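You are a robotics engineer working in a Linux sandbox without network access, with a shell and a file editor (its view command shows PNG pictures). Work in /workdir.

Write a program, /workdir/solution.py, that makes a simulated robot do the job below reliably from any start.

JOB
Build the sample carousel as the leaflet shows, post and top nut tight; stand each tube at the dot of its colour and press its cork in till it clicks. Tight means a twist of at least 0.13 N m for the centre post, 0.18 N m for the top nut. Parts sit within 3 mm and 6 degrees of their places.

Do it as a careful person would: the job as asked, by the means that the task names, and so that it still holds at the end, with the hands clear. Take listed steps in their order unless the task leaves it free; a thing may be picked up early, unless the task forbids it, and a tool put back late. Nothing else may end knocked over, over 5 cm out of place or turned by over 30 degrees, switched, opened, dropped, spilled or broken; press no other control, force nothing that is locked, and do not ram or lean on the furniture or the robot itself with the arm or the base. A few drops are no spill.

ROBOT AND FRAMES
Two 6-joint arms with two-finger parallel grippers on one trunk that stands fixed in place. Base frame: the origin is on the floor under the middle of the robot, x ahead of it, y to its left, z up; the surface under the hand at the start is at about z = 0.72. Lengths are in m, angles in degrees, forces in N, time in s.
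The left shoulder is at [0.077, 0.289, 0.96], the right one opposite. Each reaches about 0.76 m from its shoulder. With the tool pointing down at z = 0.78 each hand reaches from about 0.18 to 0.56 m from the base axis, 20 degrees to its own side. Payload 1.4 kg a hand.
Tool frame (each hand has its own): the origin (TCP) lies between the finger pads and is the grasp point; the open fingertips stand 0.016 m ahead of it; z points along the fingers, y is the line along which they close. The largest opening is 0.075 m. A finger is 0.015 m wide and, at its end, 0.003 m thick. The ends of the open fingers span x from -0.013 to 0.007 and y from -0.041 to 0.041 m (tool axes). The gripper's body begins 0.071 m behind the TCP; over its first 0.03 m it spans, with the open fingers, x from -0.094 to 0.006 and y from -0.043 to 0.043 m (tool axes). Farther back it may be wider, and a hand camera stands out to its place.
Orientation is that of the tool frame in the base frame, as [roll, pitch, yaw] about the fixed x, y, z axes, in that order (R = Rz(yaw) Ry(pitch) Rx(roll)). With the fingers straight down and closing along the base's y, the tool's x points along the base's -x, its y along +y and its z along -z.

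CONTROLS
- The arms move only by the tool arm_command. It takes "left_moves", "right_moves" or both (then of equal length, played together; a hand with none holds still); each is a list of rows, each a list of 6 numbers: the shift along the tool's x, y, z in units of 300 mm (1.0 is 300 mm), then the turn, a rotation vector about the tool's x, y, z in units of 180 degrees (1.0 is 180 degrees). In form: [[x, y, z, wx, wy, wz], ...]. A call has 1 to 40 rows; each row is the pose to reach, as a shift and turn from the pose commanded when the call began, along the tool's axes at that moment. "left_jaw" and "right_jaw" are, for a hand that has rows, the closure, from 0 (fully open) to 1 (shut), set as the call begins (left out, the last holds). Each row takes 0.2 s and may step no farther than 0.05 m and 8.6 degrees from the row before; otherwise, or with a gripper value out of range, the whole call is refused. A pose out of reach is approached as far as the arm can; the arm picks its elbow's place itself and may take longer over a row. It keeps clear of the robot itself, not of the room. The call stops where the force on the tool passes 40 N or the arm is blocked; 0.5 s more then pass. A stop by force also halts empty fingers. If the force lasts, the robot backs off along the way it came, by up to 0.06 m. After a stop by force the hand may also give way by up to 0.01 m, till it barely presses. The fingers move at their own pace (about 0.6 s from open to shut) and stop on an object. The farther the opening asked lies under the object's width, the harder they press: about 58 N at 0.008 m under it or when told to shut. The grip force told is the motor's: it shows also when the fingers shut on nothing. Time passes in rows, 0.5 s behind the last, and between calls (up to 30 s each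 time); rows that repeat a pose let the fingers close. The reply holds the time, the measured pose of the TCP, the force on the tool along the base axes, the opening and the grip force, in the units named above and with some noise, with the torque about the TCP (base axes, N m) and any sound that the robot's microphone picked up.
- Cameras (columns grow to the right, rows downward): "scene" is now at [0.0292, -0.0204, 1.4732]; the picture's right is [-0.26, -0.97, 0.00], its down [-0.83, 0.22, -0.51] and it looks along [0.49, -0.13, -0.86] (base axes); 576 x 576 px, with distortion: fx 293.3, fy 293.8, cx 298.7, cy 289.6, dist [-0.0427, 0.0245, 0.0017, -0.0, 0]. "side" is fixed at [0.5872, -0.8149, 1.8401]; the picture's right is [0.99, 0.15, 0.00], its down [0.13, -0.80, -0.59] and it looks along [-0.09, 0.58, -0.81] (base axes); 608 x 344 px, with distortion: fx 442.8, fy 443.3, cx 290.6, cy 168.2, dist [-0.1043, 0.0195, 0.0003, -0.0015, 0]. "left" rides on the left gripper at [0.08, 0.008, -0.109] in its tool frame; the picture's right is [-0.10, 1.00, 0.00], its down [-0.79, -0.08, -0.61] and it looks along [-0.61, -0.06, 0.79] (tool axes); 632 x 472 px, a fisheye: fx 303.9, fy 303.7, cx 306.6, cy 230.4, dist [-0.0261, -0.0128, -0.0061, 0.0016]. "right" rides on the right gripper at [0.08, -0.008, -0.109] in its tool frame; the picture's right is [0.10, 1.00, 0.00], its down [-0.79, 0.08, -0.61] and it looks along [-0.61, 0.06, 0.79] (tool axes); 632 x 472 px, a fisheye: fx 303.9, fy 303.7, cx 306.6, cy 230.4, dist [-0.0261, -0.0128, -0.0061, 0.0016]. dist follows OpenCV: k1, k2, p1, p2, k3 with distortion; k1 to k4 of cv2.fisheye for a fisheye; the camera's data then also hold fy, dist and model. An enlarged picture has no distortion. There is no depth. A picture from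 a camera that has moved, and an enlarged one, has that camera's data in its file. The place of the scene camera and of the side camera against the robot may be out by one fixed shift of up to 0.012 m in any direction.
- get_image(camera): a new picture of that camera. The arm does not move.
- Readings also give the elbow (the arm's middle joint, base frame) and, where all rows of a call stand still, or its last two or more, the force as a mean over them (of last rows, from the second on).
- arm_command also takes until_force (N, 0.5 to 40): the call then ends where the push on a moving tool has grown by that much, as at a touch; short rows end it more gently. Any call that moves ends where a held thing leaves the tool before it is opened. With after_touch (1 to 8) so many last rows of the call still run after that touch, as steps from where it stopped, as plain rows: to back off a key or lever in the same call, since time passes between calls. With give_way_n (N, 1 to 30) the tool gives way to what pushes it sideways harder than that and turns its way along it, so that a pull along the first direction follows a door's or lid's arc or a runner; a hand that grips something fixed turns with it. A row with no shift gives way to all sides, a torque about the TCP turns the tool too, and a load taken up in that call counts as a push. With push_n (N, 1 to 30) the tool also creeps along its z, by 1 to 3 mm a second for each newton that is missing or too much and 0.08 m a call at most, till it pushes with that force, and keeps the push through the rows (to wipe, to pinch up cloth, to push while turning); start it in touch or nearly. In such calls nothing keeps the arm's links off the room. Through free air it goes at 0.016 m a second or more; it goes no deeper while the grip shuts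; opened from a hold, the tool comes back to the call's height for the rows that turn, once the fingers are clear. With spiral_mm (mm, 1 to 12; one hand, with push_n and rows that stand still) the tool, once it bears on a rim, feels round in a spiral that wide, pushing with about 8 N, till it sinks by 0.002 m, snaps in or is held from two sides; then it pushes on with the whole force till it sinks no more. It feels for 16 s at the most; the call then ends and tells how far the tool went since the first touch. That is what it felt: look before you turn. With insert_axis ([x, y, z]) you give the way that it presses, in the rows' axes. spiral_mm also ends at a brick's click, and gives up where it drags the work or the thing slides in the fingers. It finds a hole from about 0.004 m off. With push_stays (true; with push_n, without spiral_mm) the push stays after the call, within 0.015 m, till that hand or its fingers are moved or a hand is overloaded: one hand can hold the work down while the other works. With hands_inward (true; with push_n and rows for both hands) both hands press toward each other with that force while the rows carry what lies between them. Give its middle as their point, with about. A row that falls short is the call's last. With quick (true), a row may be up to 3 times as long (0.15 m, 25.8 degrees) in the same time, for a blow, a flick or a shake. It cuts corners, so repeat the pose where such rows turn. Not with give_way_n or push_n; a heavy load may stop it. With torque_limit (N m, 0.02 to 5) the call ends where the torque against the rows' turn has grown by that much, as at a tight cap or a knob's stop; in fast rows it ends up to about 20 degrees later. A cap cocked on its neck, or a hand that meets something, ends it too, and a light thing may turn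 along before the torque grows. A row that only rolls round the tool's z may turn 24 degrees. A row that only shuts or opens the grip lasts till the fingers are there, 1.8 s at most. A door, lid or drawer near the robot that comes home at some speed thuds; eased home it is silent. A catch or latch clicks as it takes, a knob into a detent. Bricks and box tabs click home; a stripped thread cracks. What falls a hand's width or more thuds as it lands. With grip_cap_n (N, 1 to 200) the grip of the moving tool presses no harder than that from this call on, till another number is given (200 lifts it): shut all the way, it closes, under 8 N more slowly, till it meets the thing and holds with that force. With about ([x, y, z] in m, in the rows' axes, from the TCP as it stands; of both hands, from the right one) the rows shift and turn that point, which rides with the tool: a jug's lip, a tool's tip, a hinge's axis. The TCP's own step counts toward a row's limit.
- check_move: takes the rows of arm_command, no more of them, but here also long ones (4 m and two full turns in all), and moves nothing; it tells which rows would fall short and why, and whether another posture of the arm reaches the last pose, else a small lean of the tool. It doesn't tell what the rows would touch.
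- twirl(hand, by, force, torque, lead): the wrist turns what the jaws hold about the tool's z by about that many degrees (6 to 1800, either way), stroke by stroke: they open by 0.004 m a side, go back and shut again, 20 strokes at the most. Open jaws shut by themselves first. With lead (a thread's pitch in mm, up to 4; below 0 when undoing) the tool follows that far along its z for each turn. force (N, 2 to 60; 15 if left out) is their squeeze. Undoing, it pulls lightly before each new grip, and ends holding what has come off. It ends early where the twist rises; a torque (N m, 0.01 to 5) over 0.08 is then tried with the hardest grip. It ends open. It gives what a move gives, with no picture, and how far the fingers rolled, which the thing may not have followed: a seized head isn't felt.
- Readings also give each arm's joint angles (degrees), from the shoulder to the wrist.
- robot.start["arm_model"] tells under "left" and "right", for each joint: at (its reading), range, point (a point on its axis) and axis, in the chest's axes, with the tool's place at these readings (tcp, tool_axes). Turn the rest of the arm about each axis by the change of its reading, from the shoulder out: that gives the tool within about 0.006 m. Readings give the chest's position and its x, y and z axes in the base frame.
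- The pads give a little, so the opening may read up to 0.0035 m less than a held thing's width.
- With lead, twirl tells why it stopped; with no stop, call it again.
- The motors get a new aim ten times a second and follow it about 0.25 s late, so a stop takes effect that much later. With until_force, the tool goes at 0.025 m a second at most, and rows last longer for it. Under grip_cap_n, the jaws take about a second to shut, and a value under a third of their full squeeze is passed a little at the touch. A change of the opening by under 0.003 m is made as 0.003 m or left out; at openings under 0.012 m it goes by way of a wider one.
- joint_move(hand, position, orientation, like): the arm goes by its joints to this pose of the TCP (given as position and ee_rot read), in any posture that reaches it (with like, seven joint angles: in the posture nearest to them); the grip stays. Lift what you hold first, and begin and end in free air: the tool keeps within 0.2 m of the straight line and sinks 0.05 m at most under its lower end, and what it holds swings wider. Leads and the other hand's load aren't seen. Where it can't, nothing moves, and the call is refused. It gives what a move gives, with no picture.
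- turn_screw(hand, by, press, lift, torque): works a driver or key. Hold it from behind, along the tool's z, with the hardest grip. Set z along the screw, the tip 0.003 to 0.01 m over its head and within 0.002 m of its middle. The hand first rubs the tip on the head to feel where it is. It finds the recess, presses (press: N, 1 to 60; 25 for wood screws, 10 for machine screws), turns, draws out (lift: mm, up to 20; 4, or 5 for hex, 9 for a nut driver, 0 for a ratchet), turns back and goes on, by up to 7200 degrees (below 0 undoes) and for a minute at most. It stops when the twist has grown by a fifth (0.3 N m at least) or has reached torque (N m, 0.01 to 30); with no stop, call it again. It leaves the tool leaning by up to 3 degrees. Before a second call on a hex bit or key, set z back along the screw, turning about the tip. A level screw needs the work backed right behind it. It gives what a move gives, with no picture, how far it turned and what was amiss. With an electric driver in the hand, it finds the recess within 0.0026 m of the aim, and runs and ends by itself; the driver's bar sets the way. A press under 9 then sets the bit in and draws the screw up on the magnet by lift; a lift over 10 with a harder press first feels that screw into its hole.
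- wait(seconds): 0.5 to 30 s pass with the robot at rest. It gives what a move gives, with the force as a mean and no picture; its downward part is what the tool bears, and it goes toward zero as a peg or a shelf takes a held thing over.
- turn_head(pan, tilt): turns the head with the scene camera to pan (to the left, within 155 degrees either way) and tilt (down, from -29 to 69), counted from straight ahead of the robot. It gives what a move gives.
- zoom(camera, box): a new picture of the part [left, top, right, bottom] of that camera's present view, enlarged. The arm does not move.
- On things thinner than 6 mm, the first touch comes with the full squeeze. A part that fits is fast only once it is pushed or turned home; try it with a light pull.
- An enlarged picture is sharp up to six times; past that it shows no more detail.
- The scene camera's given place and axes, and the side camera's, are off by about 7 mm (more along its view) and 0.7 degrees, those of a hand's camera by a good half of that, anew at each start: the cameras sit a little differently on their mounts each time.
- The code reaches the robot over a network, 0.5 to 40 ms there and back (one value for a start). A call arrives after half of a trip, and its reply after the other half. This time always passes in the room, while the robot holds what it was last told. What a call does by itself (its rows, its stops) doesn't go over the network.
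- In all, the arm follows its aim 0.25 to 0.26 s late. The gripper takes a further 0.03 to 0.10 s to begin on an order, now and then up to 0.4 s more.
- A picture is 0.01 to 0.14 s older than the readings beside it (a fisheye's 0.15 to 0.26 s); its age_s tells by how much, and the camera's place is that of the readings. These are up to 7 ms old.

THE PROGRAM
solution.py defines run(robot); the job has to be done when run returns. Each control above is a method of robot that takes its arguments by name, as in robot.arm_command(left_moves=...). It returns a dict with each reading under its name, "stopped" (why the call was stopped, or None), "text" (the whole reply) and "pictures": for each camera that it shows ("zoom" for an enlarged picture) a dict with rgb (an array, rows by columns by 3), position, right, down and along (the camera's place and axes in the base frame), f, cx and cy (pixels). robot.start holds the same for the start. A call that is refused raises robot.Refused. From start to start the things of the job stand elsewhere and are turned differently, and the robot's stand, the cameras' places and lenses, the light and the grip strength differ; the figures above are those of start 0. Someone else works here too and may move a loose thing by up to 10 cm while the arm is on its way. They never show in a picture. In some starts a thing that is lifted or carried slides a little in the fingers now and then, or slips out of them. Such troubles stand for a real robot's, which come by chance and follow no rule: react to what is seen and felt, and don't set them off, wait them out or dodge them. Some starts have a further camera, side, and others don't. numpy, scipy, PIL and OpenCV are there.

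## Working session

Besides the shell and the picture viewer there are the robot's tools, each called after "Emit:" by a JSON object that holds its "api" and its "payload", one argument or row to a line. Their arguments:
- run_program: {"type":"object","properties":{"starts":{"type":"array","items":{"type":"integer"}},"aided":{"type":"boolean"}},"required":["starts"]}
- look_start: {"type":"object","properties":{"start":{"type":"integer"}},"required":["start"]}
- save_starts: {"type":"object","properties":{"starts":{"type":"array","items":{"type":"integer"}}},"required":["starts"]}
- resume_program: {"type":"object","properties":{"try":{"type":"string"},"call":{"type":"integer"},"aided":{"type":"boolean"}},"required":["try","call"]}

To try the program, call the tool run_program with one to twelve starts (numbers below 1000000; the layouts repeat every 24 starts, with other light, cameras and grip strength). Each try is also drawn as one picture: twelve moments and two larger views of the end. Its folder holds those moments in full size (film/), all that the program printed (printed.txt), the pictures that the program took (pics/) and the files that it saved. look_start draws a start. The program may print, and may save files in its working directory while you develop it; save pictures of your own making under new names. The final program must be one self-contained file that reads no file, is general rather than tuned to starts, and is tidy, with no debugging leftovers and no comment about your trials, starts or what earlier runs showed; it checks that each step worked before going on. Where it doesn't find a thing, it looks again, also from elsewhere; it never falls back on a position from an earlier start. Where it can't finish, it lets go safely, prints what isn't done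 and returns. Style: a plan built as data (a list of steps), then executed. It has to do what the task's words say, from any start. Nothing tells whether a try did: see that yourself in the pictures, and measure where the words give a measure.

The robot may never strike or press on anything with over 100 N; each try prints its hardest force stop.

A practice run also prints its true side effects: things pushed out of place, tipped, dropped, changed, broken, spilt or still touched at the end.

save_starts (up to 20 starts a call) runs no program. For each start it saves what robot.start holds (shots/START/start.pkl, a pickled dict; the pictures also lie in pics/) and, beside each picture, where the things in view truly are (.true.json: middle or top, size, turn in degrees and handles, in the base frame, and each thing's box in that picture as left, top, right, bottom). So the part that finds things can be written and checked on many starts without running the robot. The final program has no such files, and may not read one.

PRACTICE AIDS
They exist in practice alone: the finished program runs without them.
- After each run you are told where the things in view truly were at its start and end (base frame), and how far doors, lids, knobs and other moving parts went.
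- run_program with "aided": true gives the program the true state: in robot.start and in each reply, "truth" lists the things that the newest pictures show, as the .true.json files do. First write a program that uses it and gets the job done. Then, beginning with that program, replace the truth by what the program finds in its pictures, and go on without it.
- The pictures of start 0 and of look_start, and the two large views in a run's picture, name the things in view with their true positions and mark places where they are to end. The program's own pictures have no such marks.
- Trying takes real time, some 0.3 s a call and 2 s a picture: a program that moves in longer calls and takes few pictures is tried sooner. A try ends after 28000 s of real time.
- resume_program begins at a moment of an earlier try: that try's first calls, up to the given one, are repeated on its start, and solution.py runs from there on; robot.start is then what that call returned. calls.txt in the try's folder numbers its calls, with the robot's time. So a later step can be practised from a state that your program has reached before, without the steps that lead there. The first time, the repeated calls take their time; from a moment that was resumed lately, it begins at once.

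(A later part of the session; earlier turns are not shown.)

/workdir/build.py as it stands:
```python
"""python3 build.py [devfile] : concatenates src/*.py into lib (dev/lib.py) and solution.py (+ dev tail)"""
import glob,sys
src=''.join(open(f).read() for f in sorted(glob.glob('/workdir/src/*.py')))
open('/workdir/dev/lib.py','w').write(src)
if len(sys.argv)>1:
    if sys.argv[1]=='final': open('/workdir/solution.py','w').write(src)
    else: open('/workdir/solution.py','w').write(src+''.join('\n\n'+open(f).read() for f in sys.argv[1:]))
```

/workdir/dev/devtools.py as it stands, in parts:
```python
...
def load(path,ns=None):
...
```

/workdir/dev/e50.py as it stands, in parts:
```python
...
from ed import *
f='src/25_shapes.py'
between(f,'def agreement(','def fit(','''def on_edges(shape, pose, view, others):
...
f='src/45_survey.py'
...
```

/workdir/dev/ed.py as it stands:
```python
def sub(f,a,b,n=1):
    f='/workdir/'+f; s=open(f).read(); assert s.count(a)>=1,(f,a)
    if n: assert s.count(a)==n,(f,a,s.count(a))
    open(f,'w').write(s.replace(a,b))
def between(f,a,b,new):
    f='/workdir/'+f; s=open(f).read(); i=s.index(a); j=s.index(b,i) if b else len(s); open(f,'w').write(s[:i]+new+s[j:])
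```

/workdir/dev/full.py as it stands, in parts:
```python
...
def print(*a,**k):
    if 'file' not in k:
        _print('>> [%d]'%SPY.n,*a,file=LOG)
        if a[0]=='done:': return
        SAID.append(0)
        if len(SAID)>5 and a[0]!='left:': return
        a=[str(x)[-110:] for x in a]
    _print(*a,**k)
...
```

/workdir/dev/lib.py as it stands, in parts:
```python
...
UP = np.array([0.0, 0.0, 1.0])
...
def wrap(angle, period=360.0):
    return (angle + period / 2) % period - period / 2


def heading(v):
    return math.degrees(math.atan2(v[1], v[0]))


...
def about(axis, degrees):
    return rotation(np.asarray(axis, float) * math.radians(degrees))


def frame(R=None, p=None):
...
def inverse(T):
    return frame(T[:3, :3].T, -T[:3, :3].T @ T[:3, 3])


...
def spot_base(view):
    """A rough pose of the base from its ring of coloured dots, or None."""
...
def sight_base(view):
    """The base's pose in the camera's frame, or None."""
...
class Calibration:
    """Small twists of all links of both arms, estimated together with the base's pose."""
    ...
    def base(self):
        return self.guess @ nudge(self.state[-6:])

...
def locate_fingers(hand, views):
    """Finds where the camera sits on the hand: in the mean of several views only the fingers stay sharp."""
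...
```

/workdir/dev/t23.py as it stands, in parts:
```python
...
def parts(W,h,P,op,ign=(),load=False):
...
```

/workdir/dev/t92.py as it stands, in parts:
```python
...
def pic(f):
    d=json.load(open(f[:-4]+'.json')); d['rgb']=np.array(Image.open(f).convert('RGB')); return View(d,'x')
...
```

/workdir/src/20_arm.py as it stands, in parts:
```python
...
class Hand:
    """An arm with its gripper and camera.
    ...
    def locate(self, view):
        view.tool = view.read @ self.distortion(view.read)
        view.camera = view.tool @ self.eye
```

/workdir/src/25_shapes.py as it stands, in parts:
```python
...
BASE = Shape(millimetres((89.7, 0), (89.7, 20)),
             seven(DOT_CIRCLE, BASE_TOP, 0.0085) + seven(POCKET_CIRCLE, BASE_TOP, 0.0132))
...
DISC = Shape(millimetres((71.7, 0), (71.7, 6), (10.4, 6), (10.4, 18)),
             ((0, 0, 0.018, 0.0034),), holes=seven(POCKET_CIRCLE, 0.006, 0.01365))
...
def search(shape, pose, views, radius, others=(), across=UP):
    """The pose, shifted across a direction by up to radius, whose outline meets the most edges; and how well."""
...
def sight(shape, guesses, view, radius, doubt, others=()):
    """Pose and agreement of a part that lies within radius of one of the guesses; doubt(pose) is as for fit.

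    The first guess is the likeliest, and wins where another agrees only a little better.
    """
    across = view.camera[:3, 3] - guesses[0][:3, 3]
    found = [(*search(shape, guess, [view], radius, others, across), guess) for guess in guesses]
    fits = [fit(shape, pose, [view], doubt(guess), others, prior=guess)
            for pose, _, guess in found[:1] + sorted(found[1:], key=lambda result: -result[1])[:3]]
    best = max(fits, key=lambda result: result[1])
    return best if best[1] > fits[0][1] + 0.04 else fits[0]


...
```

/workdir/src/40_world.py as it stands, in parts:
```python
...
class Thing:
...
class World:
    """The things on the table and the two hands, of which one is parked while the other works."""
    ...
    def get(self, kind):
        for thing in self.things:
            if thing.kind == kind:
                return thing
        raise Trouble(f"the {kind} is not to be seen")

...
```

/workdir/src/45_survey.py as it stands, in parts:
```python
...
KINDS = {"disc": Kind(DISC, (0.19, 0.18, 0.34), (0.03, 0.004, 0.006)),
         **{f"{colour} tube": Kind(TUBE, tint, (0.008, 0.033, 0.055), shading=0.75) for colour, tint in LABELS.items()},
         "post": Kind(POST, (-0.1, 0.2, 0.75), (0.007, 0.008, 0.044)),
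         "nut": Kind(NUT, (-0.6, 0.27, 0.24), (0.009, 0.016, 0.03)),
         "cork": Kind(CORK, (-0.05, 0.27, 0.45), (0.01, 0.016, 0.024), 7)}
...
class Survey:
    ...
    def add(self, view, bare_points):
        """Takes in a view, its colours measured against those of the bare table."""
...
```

View /tmp/m1.png

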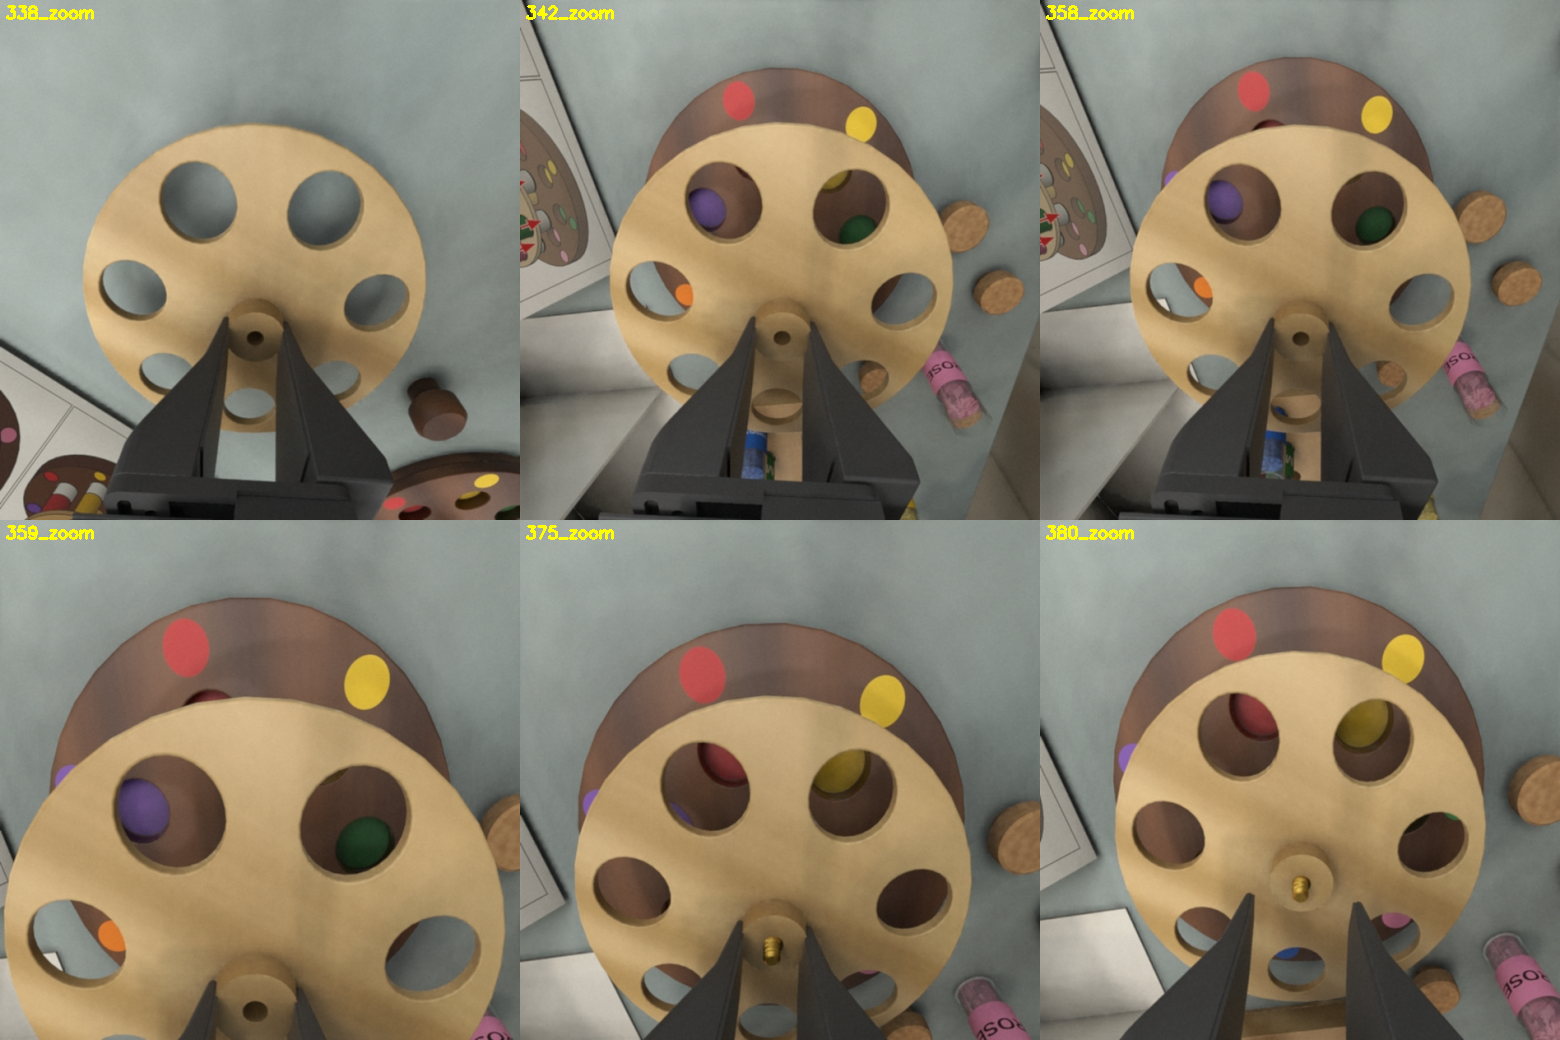

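```bash
cd /workdir && cat src/30_calibration.py; ls runs/036_start151/pics | grep png | sort -n | head -70 | tr '\n' ' '; cat runs/036_start151/pics/338_zoom.json; ls shots | tr '\n' ' '
```

```text
# ---------------------------------------------------------------------------
# Calibration: the base's dots show where each hand's camera truly is
# ---------------------------------------------------------------------------

class Plan:
    """A level grid over the table, onto which pictures are laid."""

    def __init__(self, low, high, cell):
        self.low, self.cell = np.array(low, float), cell
        self.xy = np.moveaxis(np.mgrid[low[0]:high[0]:cell, low[1]:high[1]:cell], 0, -1)

    def points(self, z):
        return np.dstack([self.xy, np.full(self.xy.shape[:2], z)])

    def picture(self, view, z):
        """The view as if all that it shows lay at height z, and the cells that it covers."""
        pixels = view.project(self.points(z)).astype(np.float32)
        return sample(view.smooth(0.6), pixels), view.shows(pixels, 3)

    def place(self, cell, z):
        return np.r_[self.low + np.multiply(cell, self.cell), z]


def dot_candidates(view, z):
    """Places and hues of the coloured spots of about a dot's size."""
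    plan = Plan((0.1, -0.5), (0.85, 0.5), 0.0015)
    image, covered = plan.picture(view, z)
    inner, outer = (cv2.GaussianBlur(image, (0, 0), size / plan.cell) for size in (0.004, 0.008))
    contrast = (inner - outer).max(2) / (outer.mean(2) + 20)
    hue, saturation = hue_saturation(inner)
    cells = peaks(contrast * covered * (saturation > 0.15), 7, 0.05)[:150]
    return np.array([plan.place(cell, z) for cell in cells]).reshape(-1, 3), hue[tuple(cells.T)]


def spot_base(view):
    """A rough pose of the base from its ring of coloured dots, or None."""
    spots, hues = dot_candidates(view, TABLE + BASE_TOP)
    dots = ring(DOT_CIRCLE, BASE_TOP, 7)
    places, pattern = spots[:, 0] + 1j * spots[:, 1], dots[:, 0] + 1j * dots[:, 1]
    off_hue = np.abs(wrap(hues - np.array(list(HUES.values()))[:, None]))
    best_score, best = 3.2, None
    for (k, i), (m, j) in itertools.combinations(np.argwhere(off_hue < 22), 2):
        if (m - k) % 7 not in (2, 3, 4, 5):
            continue
        scale = (places[j] - places[i]) / (pattern[m] - pattern[k])
        if abs(abs(scale) - 1) < 0.15:
            expected = places[i] + scale * (pattern - pattern[k])
            match = 1 - (np.abs(expected[:, None] - places) / 0.014) ** 2 - (off_hue / 35) ** 2
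            if match.max(1).clip(0).sum() > best_score:
                best_score, best = match.max(1).clip(0).sum(), match
    if best is None or (best.max(1) > 0).sum() < 5:
        return None
    found = best.max(1) > 0
    rays = carry(inverse(view.camera), spots[best.argmax(1)[found]])
    _, turns, shifts, _ = cv2.solvePnPGeneric(dots[found], rays[:, :2] / rays[:, 2:], np.eye(3), None,
                                              flags=cv2.SOLVEPNP_IPPE)
    poses = [view.camera @ frame(rotation(turn.ravel()), shift.ravel()) for turn, shift in zip(turns, shifts)]
    return max(poses, key=lambda pose: pose[2, 2])


def sight_base(view):
    """The base's pose in the camera's frame, or None."""
    pose = spot_base(view)
    if pose is None:
        return None
    pose, share = fit(BASE, pose, [view], [0.05] * 3 + [0.3] * 3, reaches=(0.004, 0.003, 0.002, 0.001, 0.0005))
    return inverse(view.camera) @ pose if share > 0.45 else None


class Calibration:
    """Small twists of all links of both arms, estimated together with the base's pose."""

    NOISE = np.repeat([0.0007, math.radians(0.1)], 3)
    LINK_DOUBT = np.r_[np.c_[np.full((6, 3), 0.002), np.radians(0.15 + 1.85 * JOINT_AXES)].ravel(),
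                       [0.004] * 3, [math.radians(0.5)] * 3]
    DOUBT = np.r_[LINK_DOUBT, LINK_DOUBT, 0.1, 0.1, 1e-4, 1e-4, 1e-4, 0.5]

    def __init__(self, hands, base):
        self.hands, self.sightings = hands, []
        for hand in hands:
            hand.flaws = np.eye(4)
        self.guess = frame(about(UP, heading(base[:3, 0])), [base[0, 3], base[1, 3], TABLE])
        self.state = np.zeros(len(self.DOUBT))
        self.covariance = np.diag(self.DOUBT ** 2)

    @property
    def base(self):
        return self.guess @ nudge(self.state[-6:])

    def effect(self, hand, read):
        """How the unknowns shift the base as seen from a read pose, in units of the noise; and the camera's pose."""
        links = hand.links(hand.joints(read), hand.flaws)
        first = self.hands.index(hand) * len(self.LINK_DOUBT)
        rows = np.zeros((6, len(self.state)))
        rows[:, first:first + len(self.LINK_DOUBT)] = np.hstack([adjoint(inverse(self.base) @ T) for T in links])
        rows[:, -6:] = -np.eye(6)
        return rows / self.NOISE[:, None], links[-1] @ hand.mount

    def news(self, hand, read):
        """How much a look from a read pose would tell."""
        rows = self.effect(hand, read)[0]
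        return np.linalg.slogdet(np.eye(6) + rows @ self.covariance @ rows.T)[1]

    def add(self, hand, read, sighting):
        self.sightings.append((hand, read, sighting))
        for _ in range(4):
            stiffness, pull, misses = np.diag(self.DOUBT ** -2.0), -self.state / self.DOUBT ** 2, []
            for viewer, viewpoint, seen in self.sightings:
                rows, camera = self.effect(viewer, viewpoint)
                miss = twist_of(inverse(camera @ seen) @ self.base) / self.NOISE
                stiffness += rows.T @ rows
                pull += rows.T @ miss
                misses.append(length(miss))
            self.covariance = np.linalg.inv(stiffness)
            self.state += self.covariance @ pull
            for viewer, twists in zip(self.hands, self.state[:-6].reshape(2, 7, 6)):
                viewer.flaws = np.array([nudge(twist) for twist in twists])
        if max(misses) > 20:
            raise Trouble("the base has moved between two looks")


def locate_fingers(hand, views):
    """Finds where the camera sits on the hand: in the mean of several views only the fingers stay sharp."""
    mean = copy.copy(hand.lens)
    mean.rgb = (255 * np.mean([np.sqrt(view.rgb / 255) for view in views], axis=0)).astype(np.uint8)
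    mean.camera, mean.smoothed, mean.edge_fields = hand.mount, {}, {}
    fingers = Fingers(views[0].opening)
    fits = [fit(fingers, search(fingers, frame(p=z * UP), [mean], 0.014)[0], [mean], [0.004] * 3 + [0.006] * 3)
            for z in (-0.006, 0, 0.006)]
    pose, share = max(fits, key=lambda result: result[1])
    if share < 0.2:
        raise Trouble(f"the {hand.side} camera does not show the fingers")
    hand.eye = inverse(pose) @ hand.mount
000_left.png 000_right.png 000_scene.png 000_side.png 001_left.png 007_zoom.png 011_zoom.png 015_zoom.png 019_zoom.png 022_zoom.png 026_zoom.png 030_zoom.png 033_left.png 034_zoom.png 038_left.png 039_zoom.png 043_left.png 044_zoom.png 047_left.png 051_left.png 052_zoom.png 058_zoom.png 062_zoom.png 066_zoom.png 069_zoom.png 073_zoom.png 077_zoom.png 081_zoom.png 085_right.png 086_zoom.png 089_right.png 090_zoom.png 094_right.png 095_zoom.png 098_right.png 102_right.png 103_zoom.png 107_zoom.png 111_zoom.png 123_left.png 127_left.png 130_left.png 133_left.png 136_left.png 142_right.png 145_right.png 148_right.png 152_right.png 155_right.png 158_zoom.png 162_zoom.png 166_zoom.png 175_zoom.png 180_zoom.png 188_zoom.png 195_zoom.png 199_zoom.png 208_zoom.png 216_zoom.png 220_zoom.png 221_zoom.png 227_zoom.png 233_zoom.png 236_zoom.png 295_zoom.png 325_zoom.png 329_zoom.png 338_zoom.png 342_zoom.png 343_zoom.png {"position": [0.344, -0.4038, 0.8885], "right": [-0.7451, 0.6669, -0.0086], "down": [0.5145, 0.583, 0.6288], "along": [0.4244, 0.4641, -0.7776], "f": 440.2, "cx": 312.0, "cy": 446.5, "age_s": 0.153}0 1 10 11 12 13 14 15 16 17 18 19 2 20 21 22 23 3 4 5 6 7 8 9 
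```

Emit:
{"api": "save_starts", "payload": {
  "starts": [148,151]
}}

```text
shots/148: start.pkl, pics/000_scene.true.json, pics/000_right.true.json, pics/000_left.true.json, pics/000_side.true.json
shots/151: start.pkl, pics/000_scene.true.json, pics/000_right.true.json, pics/000_left.true.json, pics/000_side.true.json
```

```bash
cd /workdir && python3 build.py && cat > dev/t95.py <<'E'
"""rebuild calibration of a final-build run from its pictures"""
from t92 import *
def rebuild(run,s):
    class R: start=pickle.load(open(f'/workdir/shots/{s}/start.pkl','rb'))
    W=World([Hand(R,k) for k in ('left','right')]); P=f'/workdir/runs/{run}_start{s}/pics/'
    fs=sorted(glob.glob(P+'*.png'),key=lambda f:int(f.split('/')[-1].split('_')[0])); fs=[f for f in fs if not f.split('/')[-1].startswith('000')]
    def view(f,h,op=.075):
        v=pic(f); v.read=v.told@inverse(h.mount); v.opening=op; h.locate(v); return v
    cal=Calibration(W.hands,spot_base(view(fs[0],W.hands[0]))); i=1; wide=[]
    for h in W.hands:
        own=[]
        while len(own)<5 or (fs[i].endswith('zoom.png') and fs[i-1].endswith(h.side+'.png') and int(fs[i].split('/')[-1].split('_')[0])-int(fs[i-1].split('/')[-1].split('_')[0])==1):
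            v=view(fs[i],h)
            if fs[i].endswith('zoom.png'):
                sg=sight_base(v)
                if sg is not None: cal.add(h,v.read,sg)
            else: own.append(v)
            i+=1
        locate_fingers(h,own); wide+=[(h,v) for v in own]
    for h,v in wide: h.locate(v)
    W.things.append(Thing('base',BASE,cal.base,True))
    return W,[v for _,v in wide],lambda n,h,op=.075,k='zoom':view(P+'%03d_%s.png'%(n,k),h,op)
if __name__=='__main__':
    W,wide,V=rebuild('036',151); L,Rr=W.hands; base=W.get('base').pose; print(base[:3,3],heading(base[:3,0]))
    def yaw(p): return wrap(heading(p[:3,0]),360/7)
    def scan(shape,p,v,others=(),doubt=[.003]*3+[.03,.03,.05]):
        out=[]
        for y in range(-8,9,2):
            q,s=sight(shape,[p@frame(about(UP,y))],v,.006,lambda _:doubt,others); out.append((s,q))
        print('    ',' '.join('%.1f:%.2f'%(yaw(q),s) for s,q in out)); return max(out,key=lambda o:o[0])[1]
    v=V(295,L,.033); print('295'); 
    for h in W.hands:
        v=V(295,h,.033); b=scan(BASE,base@frame(about(UP,0)),v,doubt=[.005]*3+[.004,.004,.1])
    for n in (338,342,343,358,359,375,380):
        v=V(n,Rr,.0225 if n<380 else .033); print(n)
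        g=v.tool@frame(p=[0,0,.009]); c=g[:3,3]-(.015+(.033 if n==380 else 0))*UP
        ds=[sight(DISC,[frame(about(UP,y),c)],v,.008,lambda _:[.003]*3+[.03,.03,.05]) for y in range(0,52,4)]; d=max(ds,key=lambda r:r[1])[0]
        d=scan(DISC,d,v); print('    disc',(d[:3,3]*1e3).round(1),d[:3,2].round(3),'in hand %.1f'%yaw(inverse(v.tool)@d))
        if n>338: b=scan(BASE,base,v,[Thing('disc',DISC,d)],[.005]*3+[.004,.004,.1]); print('    base',(b[:3,3]*1e3).round(1),'rel %.1f'%yaw(inverse(b)@d))
E
cd dev && timeout 550 python3 t95.py
```

```text
[ 0.412  -0.0494  0.72  ] -179.7711819250645
295
     17.7:0.08 19.8:0.07 21.8:0.07 23.4:0.06 25.7:0.03 -23.4:-0.02 -21.5:-0.03 -19.2:-0.02 -17.4:0.05
     18.1:0.15 20.1:0.22 22.5:0.31 -25.6:0.89 -25.6:0.90 -25.6:0.90 -22.2:0.33 -19.7:0.21 -17.7:0.12
338
     -12.8:0.21 -10.7:0.25 -8.3:0.34 -5.0:0.78 -5.0:0.78 -4.9:0.78 -2.3:0.43 0.0:0.28 2.8:0.20
    disc [ 387.  -343.   754.7] [0.015 0.012 1.   ] in hand 23.8
342
     21.4:0.21 23.9:0.28 -25.4:0.34 -21.8:0.80 -21.8:0.80 -21.8:0.80 -19.4:0.45 -16.3:0.28 -13.8:0.22
    disc [404.5 -55.3 842.1] [0.007 0.008 1.   ] in hand 23.1
     18.7:0.28 21.1:0.49 23.3:0.88 23.3:0.88 24.6:0.47 -23.6:0.24 -21.8:0.12 -18.9:0.15 -17.3:0.10
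    base [404.6 -54.  721. ] rel 6.4
343
     22.5:0.21 23.5:0.24 -24.7:0.31 -22.6:0.51 -21.8:0.77 -21.7:0.76 -19.4:0.37 -16.7:0.25 -14.6:0.21
    disc [404.5 -55.3 842.1] [0.007 0.01  1.   ] in hand 23.1
     18.5:0.19 20.8:0.34 23.3:0.89 23.3:0.89 25.1:0.20 -23.6:0.09 -21.0:0.11 -19.4:0.06 -16.8:0.13
    base [404.5 -54.  721.2] rel 6.4
358
     21.4:0.21 23.4:0.29 25.3:0.34 -22.4:0.79 -22.4:0.79 -22.4:0.79 -20.1:0.44 -16.5:0.27 -14.3:0.23
    disc [403.7 -53.6 844.7] [-0.001 -0.012  1.   ] in hand 23.0
     18.5:0.29 20.5:0.43 23.0:0.91 23.0:0.91 24.5:0.57 -23.8:0.23 -20.9:0.12 -19.2:0.09 -17.2:0.13
    base [405.3 -55.6 720.7] rel 6.0
359
     21.6:0.20 23.9:0.27 -25.5:0.32 -23.0:0.56 -22.4:0.76 -22.3:0.76 -20.7:0.45 -17.4:0.26 -14.7:0.25
    disc [403.6 -53.6 844.6] [ 0.    -0.013  1.   ] in hand 22.8
     18.5:0.23 20.8:0.40 23.1:0.91 23.1:0.91 25.4:0.31 -23.7:0.20 -21.7:0.17 -19.2:0.13 -16.7:0.15
    base [405.3 -55.5 720.8] rel 6.1
375
     20.1:0.21 22.6:0.24 25.0:0.37 -23.9:0.78 -23.9:0.78 -23.1:0.62 -20.9:0.36 -18.6:0.26 -15.6:0.22
    disc [404.7 -55.7 789.7] [ 0.002 -0.     1.   ] in hand 22.8
     18.4:0.19 21.0:0.49 23.1:0.89 23.1:0.89 -25.1:0.33 -23.0:0.24 -21.2:0.20 -19.4:0.19 -16.7:0.22
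    base [405.4 -55.2 719.8] rel 4.5
380
     20.5:0.16 23.5:0.23 25.6:0.35 -23.9:0.71 -23.4:0.63 -23.2:0.61 -20.1:0.23 -17.8:0.17 -15.5:0.15
    disc [404.5 -55.5 790.1] [-0.009  0.017  1.   ] in hand 22.9
     18.3:0.23 20.3:0.35 23.2:0.89 23.2:0.89 -25.6:0.30 -23.7:0.06 -22.2:0.07 -19.5:0.06 -17.5:0.05
    base [404.9 -54.7 721. ] rel 4.3
```

```bash
cd /workdir && cat > /tmp/e1.py <<'E'
import sys; sys.path.insert(0,'/workdir/dev')
from ed import *
sub('src/25_shapes.py','''    across = view.camera[:3, 3] - guesses[0][:3, 3]
    found''','''    if shape is DISC:  # its rim fits however it is turned
        guesses = guesses + [guesses[0] @ frame(about(UP, yaw)) for yaw in np.linspace(-24, 24, 16)]
    across = view.camera[:3, 3] - guesses[0][:3, 3]
    found''')
E
python3 /tmp/e1.py && python3 build.py && cat > dev/t96.py <<'E'
"""re-run the disc fits of earlier runs"""
from devtools import *; from lib import *; import glob,time
def L(f):
    d=load(f,globals())
    for o in d['others']: o.shape=BASE if o.kind=='base' else KINDS[o.kind].shape
    return d
if __name__=='__main__':
  for r in sorted(glob.glob('../runs/03[345]_start*'))[int(sys.argv[1])::2]:
    out=[]
    for f in sorted(glob.glob(r+'/sg/*DISC*')):
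        d=L(f); p,s=sight(DISC,d['guesses'],d['view'],d['radius'],lambda _:d['doubt'],d['others'])
        dy=wrap(heading((inverse(d['pose'])@p)[:3,0]),360/7)
        out.append('%s %.2f'%(f.split('DISC_')[1][:2],d['share'])+('>%.2f(%.1f)'%(s,dy) if abs(s-d['share'])>.02 or abs(dy)>.3 else ''))
    print(r[-12:],' '.join(out),flush=True)
E
cd dev; (timeout 550 python3 t96.py 0 > /tmp/a.txt &  timeout 550 python3 t96.py 1 > /tmp/b.txt; wait); sort /tmp/a.txt /tmp/b.txt
```

```text
033_start110 re 0.82 lo 0.78 lo 0.77 on 0.77 on 0.75
033_start111 re 0.81 lo 0.81 lo 0.75 on 0.77 on 0.74
033_start112 re 0.81 lo 0.72 lo 0.60 on 0.65 on 0.72
033_start113 re 0.82 lo 0.52>0.77(1.8) lo 0.76 on 0.80 on 0.76
033_start114 re 0.05>0.11(7.6) re 0.08 re 0.66 re 0.80 lo 0.79 lo 0.81 re 0.80 lo 0.81 lo 0.78 on 0.79 on 0.77
033_start115 re 0.81 lo 0.71 lo 0.68 on 0.74 on 0.71
033_start116 re 0.83 lo 0.79 lo 0.72 on 0.72 on 0.76
033_start117 re 0.83 lo 0.75 lo 0.73 on 0.74 on 0.74
033_start118 re 0.81 lo 0.82 lo 0.77 on 0.77 on 0.77
033_start119 re 0.81 lo 0.74 lo 0.50>0.70(1.8) on 0.48>0.73(1.4) on 0.75
033_start120 re 0.80 lo 0.79 lo 0.77 on 0.81 on 0.78
033_start121 re 0.83 lo 0.77 lo 0.69 on 0.74 on 0.78
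034_start122 re 0.82 lo 0.74 lo 0.67 lo 0.66 on 0.70 on 0.71
034_start123 re 0.17 re 0.20 re 0.83 re 0.80 lo 0.82 lo 0.74 on 0.78 on 0.75
034_start124 re 0.80 lo 0.79 lo 0.80 re 0.84 lo 0.78 lo 0.67 on 0.67 on 0.73
034_start125 re 0.09 re 0.10 re 0.04 re 0.27 re 0.14 re 0.54 re 0.13 re 0.52 re 0.49 re 0.12 re 0.68 re -0.02 re 0.01 re 0.01 re 0.04 re 0.01 re 0.02 re 0.03>0.08(-11.0) re 0.30
034_start126 re 0.82 lo 0.50>0.83(-2.9) lo 0.59>0.70(-1.2) on 0.76 on 0.70
034_start127 re 0.79 lo 0.77 lo 0.79 on 0.82 on 0.79
034_start128 re 0.44>0.81(3.8) re 0.40>0.78(3.3) lo 0.43>0.53(1.4) lo 0.44>0.81(2.1) re 0.45>0.81(3.8) lo 0.46>0.80(2.5) re -0.01 re -0.01>0.04(-10.5) re 0.02 re 0.01 re 0.43 re 0.48 lo 0.82 lo 0.80 on 0.80 on 0.76
034_start129 re 0.81 lo 0.77 lo 0.73 lo 0.71 on 0.73 on 0.77
034_start130 re 0.82 lo 0.77 lo 0.76 on 0.74 on 0.76
034_start131 re 0.80 lo 0.73 lo 0.75 on 0.77 on 0.78
034_start132 re 0.81 lo 0.50>0.77(2.2) lo 0.66>0.71(0.7) on 0.73 on 0.72
034_start133 
035_start134 re 0.82 lo 0.74 lo 0.69 on 0.70 on 0.68
035_start135 re 0.81 lo 0.80 lo 0.76 on 0.78 on 0.74
035_start136 re 0.77 lo 0.71 lo 0.61 on 0.62 on 0.76
035_start137 re 0.82 lo 0.77 lo 0.79 on 0.81 on 0.78
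035_start138 re 0.80 lo 0.56>0.82(0.6) lo 0.76 on 0.82 on 0.78
035_start139 re 0.81 lo 0.80 lo 0.74 on 0.74 on 0.74
035_start140 re 0.81 lo 0.46>0.78(-2.0) lo 0.68 on 0.73 on 0.69
035_start141 re 0.82 lo 0.73 lo 0.70 on 0.69 on 0.71
035_start142 re 0.81 lo 0.77 lo 0.78 on 0.79 on 0.78
035_start143 re 0.81 lo 0.71 lo 0.68 on 0.72 on 0.71
035_start144 re 0.80 lo 0.65>0.81(0.8) lo 0.80 on 0.82 on 0.77
035_start145 re 0.83 lo 0.79 lo 0.63 on 0.66 on 0.69
```

```bash
cd /workdir && cat > dev/t97.py <<'E'
"""base yaw: do yaw guesses change the stack fits? and disc/base skew when the first tube goes in"""
from t96 import *
for r in sorted(glob.glob('../runs/035_start*'))[int(sys.argv[1])::2]:
    out=[]; sk=[]; sh=[]
    for f in sorted(glob.glob(r+'/sg/*STACK*'))[:26]:
        d=L(f)
        if len(d['guesses'])>1: continue
        g=d['guesses'][0]; sh.append(d['share'])
        p,s=sight(d['shape'],[g@frame(about(UP,y)) for y in (0,-2.5,2.5)],d['view'],d['radius'],lambda _:d['doubt'],d['others'])
        dy=wrap(heading((inverse(d['pose'])@p)[:3,0]),360/7)
        if abs(dy)>.2: out.append('%s %.2f>%.2f(%.1f)'%(f.split('/')[-1][:4],d['share'],s,dy))
        if len(d['shape'].parts)==2 and len(sk)<9 and s>.55:
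            D=Thing('disc',DISC,p@d['shape'].parts[1][1]); b,sb=sight(BASE,[p@frame(about(UP,y)) for y in (0,-2,2)],d['view'],.003,lambda _:d['doubt'],list(d['others'])+[D])
            q,sd=sight(DISC,[D.pose],d['view'],.003,lambda _:[.001,.001,.002,.015,.015,.05],d['others'])
            sk.append('%.1f/%.1f(%d)'%(wrap(heading(d['shape'].parts[1][1][:3,0]),360/7),wrap(heading((inverse(b)@q)[:3,0]),360/7),sb*100))
    print(r[-3:],'shares',np.percentile(sh,[0,25,50]).round(2),' '.join(out),'| skew',' '.join(sk),flush=True)
E
cd dev; (timeout 550 python3 t97.py 0 > /tmp/a.txt &  timeout 550 python3 t97.py 1 > /tmp/b.txt; wait); sort /tmp/a.txt /tmp/b.txt
```

```text
134 shares [0.7  0.76 0.79] 0496 0.70>0.77(-0.5) | skew -0.0/0.1(86) 0.1/0.1(84) 0.1/0.2(84) 0.1/0.1(89) 0.1/0.1(89) 0.1/0.0(86) 0.1/0.0(87) 0.1/0.1(87) 0.1/0.3(84)
135 shares [0.76 0.77 0.79]  | skew 0.0/-0.3(80) -0.2/-0.3(80) -0.2/-0.3(78) -0.2/-0.4(79) -0.2/-0.4(76) -0.2/-0.5(78) -0.2/-0.4(79) -0.2/-0.4(80) -0.2/-0.4(80)
136 shares [0.73 0.8  0.83]  | skew 0.3/0.1(85) 0.3/0.2(89) 0.3/0.2(85) 0.3/0.2(86) 0.3/0.2(83) 0.3/0.1(85) 0.3/0.1(85) 0.3/0.1(87) 0.3/-0.1(86)
137 shares [0.68 0.79 0.83]  | skew 0.0/0.1(86) 0.1/0.2(85) 0.1/0.1(87) 0.1/0.1(79) 0.1/0.2(91) 0.1/0.2(90) 0.1/0.2(89) 0.1/0.0(89) 0.1/-0.1(82)
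138 shares [0.77 0.8  0.83]  | skew 0.2/-0.1(83) 0.1/-0.1(87) 0.1/-0.0(85) 0.1/-0.1(88) 0.1/-0.0(93) 0.1/-0.1(92) 0.1/-0.0(93) 0.1/-0.3(84) 0.1/-0.2(78)
139 shares [0.7  0.78 0.82]  | skew 0.0/-0.0(81) 0.0/-0.0(75) 0.0/-0.0(86) 0.0/-0.0(76) 0.0/0.0(88) 0.0/0.0(84) 0.0/-0.0(82) 0.0/-0.0(88) 0.0/-0.1(87)
140 shares [0.51 0.73 0.75] 0512 0.51>0.68(-1.4) 0541 0.62>0.67(1.4) | skew 0.1/0.3(80) 0.2/0.2(76) 0.2/0.2(81) 0.2/0.2(68) 0.2/0.0(82) 0.2/0.0(84) 0.2/-0.0(85) 0.2/0.0(84) 0.2/-0.0(83)
141 shares [0.73 0.77 0.79]  | skew 0.2/0.2(80) 0.2/0.0(80) 0.2/0.2(83) 0.2/0.0(81) 0.2/0.0(87) 0.2/0.1(83) 0.2/0.1(88) 0.2/0.1(88) 0.2/0.2(88)
142 shares [0.71 0.8  0.83]  | skew 0.1/0.0(85) 0.0/0.0(85) 0.0/0.0(82) 0.0/0.0(81) 0.0/0.1(86) 0.0/0.0(88) 0.0/-0.0(88) 0.0/-0.0(87) 0.0/-0.1(86)
143 shares [0.71 0.76 0.81]  | skew -0.0/-0.2(81) -0.1/-0.1(80) -0.1/-0.1(80) -0.1/-0.1(73) -0.1/-0.0(89) -0.1/-0.0(91) -0.1/-0.0(87) -0.1/-0.2(90) -0.1/-0.3(77)
144 shares [0.73 0.82 0.85]  | skew 0.0/-0.2(89) -0.1/-0.2(84) -0.1/-0.2(85) -0.1/-0.2(84) -0.1/-0.2(94) -0.1/-0.2(93) -0.1/-0.2(93) -0.1/-0.3(91) -0.1/-0.4(84)
145 shares [0.69 0.76 0.79]  | skew 0.1/0.1(85) 0.2/0.1(91) 0.2/0.1(89) 0.2/0.1(89) 0.2/-0.0(83) 0.2/0.2(88) 0.2/0.1(88) 0.2/-0.1(88) 0.2/0.1(85)
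```

```bash
cd /workdir && python3 - <<'E'
import glob,re,collections,numpy as np
D=collections.defaultdict(dict)
for f in glob.glob('runs/03[2345]_start*/dev.log'):
    for l in open(f):
        m=re.search(r'\[(\d+)\] fit (\w+) (-?[\d.]+) at',l)
        if m: D[m[2]][f,m[1]]=max(D[m[2]].get((f,m[1]),-1),float(m[3]))
for k in sorted(D):
    v=np.array(list(D[k].values())); print('%-12s n %4d'%(k,len(v)),np.histogram(v,[-1,.1,.2,.25,.3,.35,.4,.45,.5,.6,1])[0])
for k in ('CORK_load','NUT_load','POST_load','CORK_recog','NUT_recog','POST_recog'):
    print(k,[(f[5:17],c,s) for (f,c),s in D[k].items() if .22<s<.45][:14])
E
```

```text
CORK_load    n  588 [  0   0   1   0   1   1   5  22 236 322]
CORK_on_ca   n  253 [ 2 25 26 50 38 40 32 19 18  3]
CORK_recog   n  305 [  8   0   0   0   0   0   0   0   1 296]
DISC_load    n  115 [  0   0   0   0   0   0   2   2   6 105]
DISC_on_ca   n   83 [ 0  0  0  0  0  0  0  1  0 82]
DISC_recog   n   80 [15  5  1  1  1  0  3  3  2 49]
NUT_load     n   91 [ 0  0  0  0  0  0  1  7 50 33]
NUT_on_ca    n  283 [  0   0   0   0   4   3  14  40 137  85]
NUT_recog    n   52 [ 6  0  0  0  0  0  0  0  3 43]
NUT_right    n    2 [0 0 0 0 2 0 0 0 0 0]
POST_load    n  215 [  0   0   0   0   0   0   2   0  29 184]
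POST_on_ca   n  227 [  0   0   0   0   0   0   1   4  43 179]
POST_recog   n  233 [ 23  18   6   5   3   2   1   0  18 157]
POST_right   n  135 [ 1  1  5  1  0  1  1 20 73 32]
STACK_match  n 2272 [   0    0    0    0    0    1    1    6   57 2207]
TUBE_load    n  783 [  0   0   1   0   3   4  16  36 166 557]
TUBE_on_ca   n  583 [ 33  33  26  39  43  57  74  86 114  78]
TUBE_recog   n  415 [  5   4   6   4  10  30  42  44 112 158]
TUBE_right   n   13 [3 3 2 0 3 2 0 0 0 0]
CORK_load [('035_start141', '854', 0.44), ('033_start111', '793', 0.32), ('034_start129', '918', 0.43), ('034_start122', '903', 0.41), ('034_start122', '907', 0.4), ('033_start120', '805', 0.35), ('033_start117', '904', 0.42)]
NUT_load [('032_start102', '390', 0.44)]
POST_load [('032_start100', '153', 0.43), ('032_start100', '157', 0.4)]
CORK_recog []
NUT_recog []
POST_recog [('032_start102', '207', 0.35), ('032_start101', '187', 0.23), ('032_start101', '317', 0.32), ('032_start100', '140', 0.34), ('034_start133', '90', 0.23), ('034_start133', '91', 0.29), ('034_start133', '95', 0.24), ('034_start133', '145', 0.26), ('034_start133', '251', 0.31), ('034_start133', '299', 0.26), ('034_start133', '391', 0.29), ('034_start133', '394', 0.25), ('034_start133', '444', 0.23), ('032_start101', '145', 0.43)]
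```

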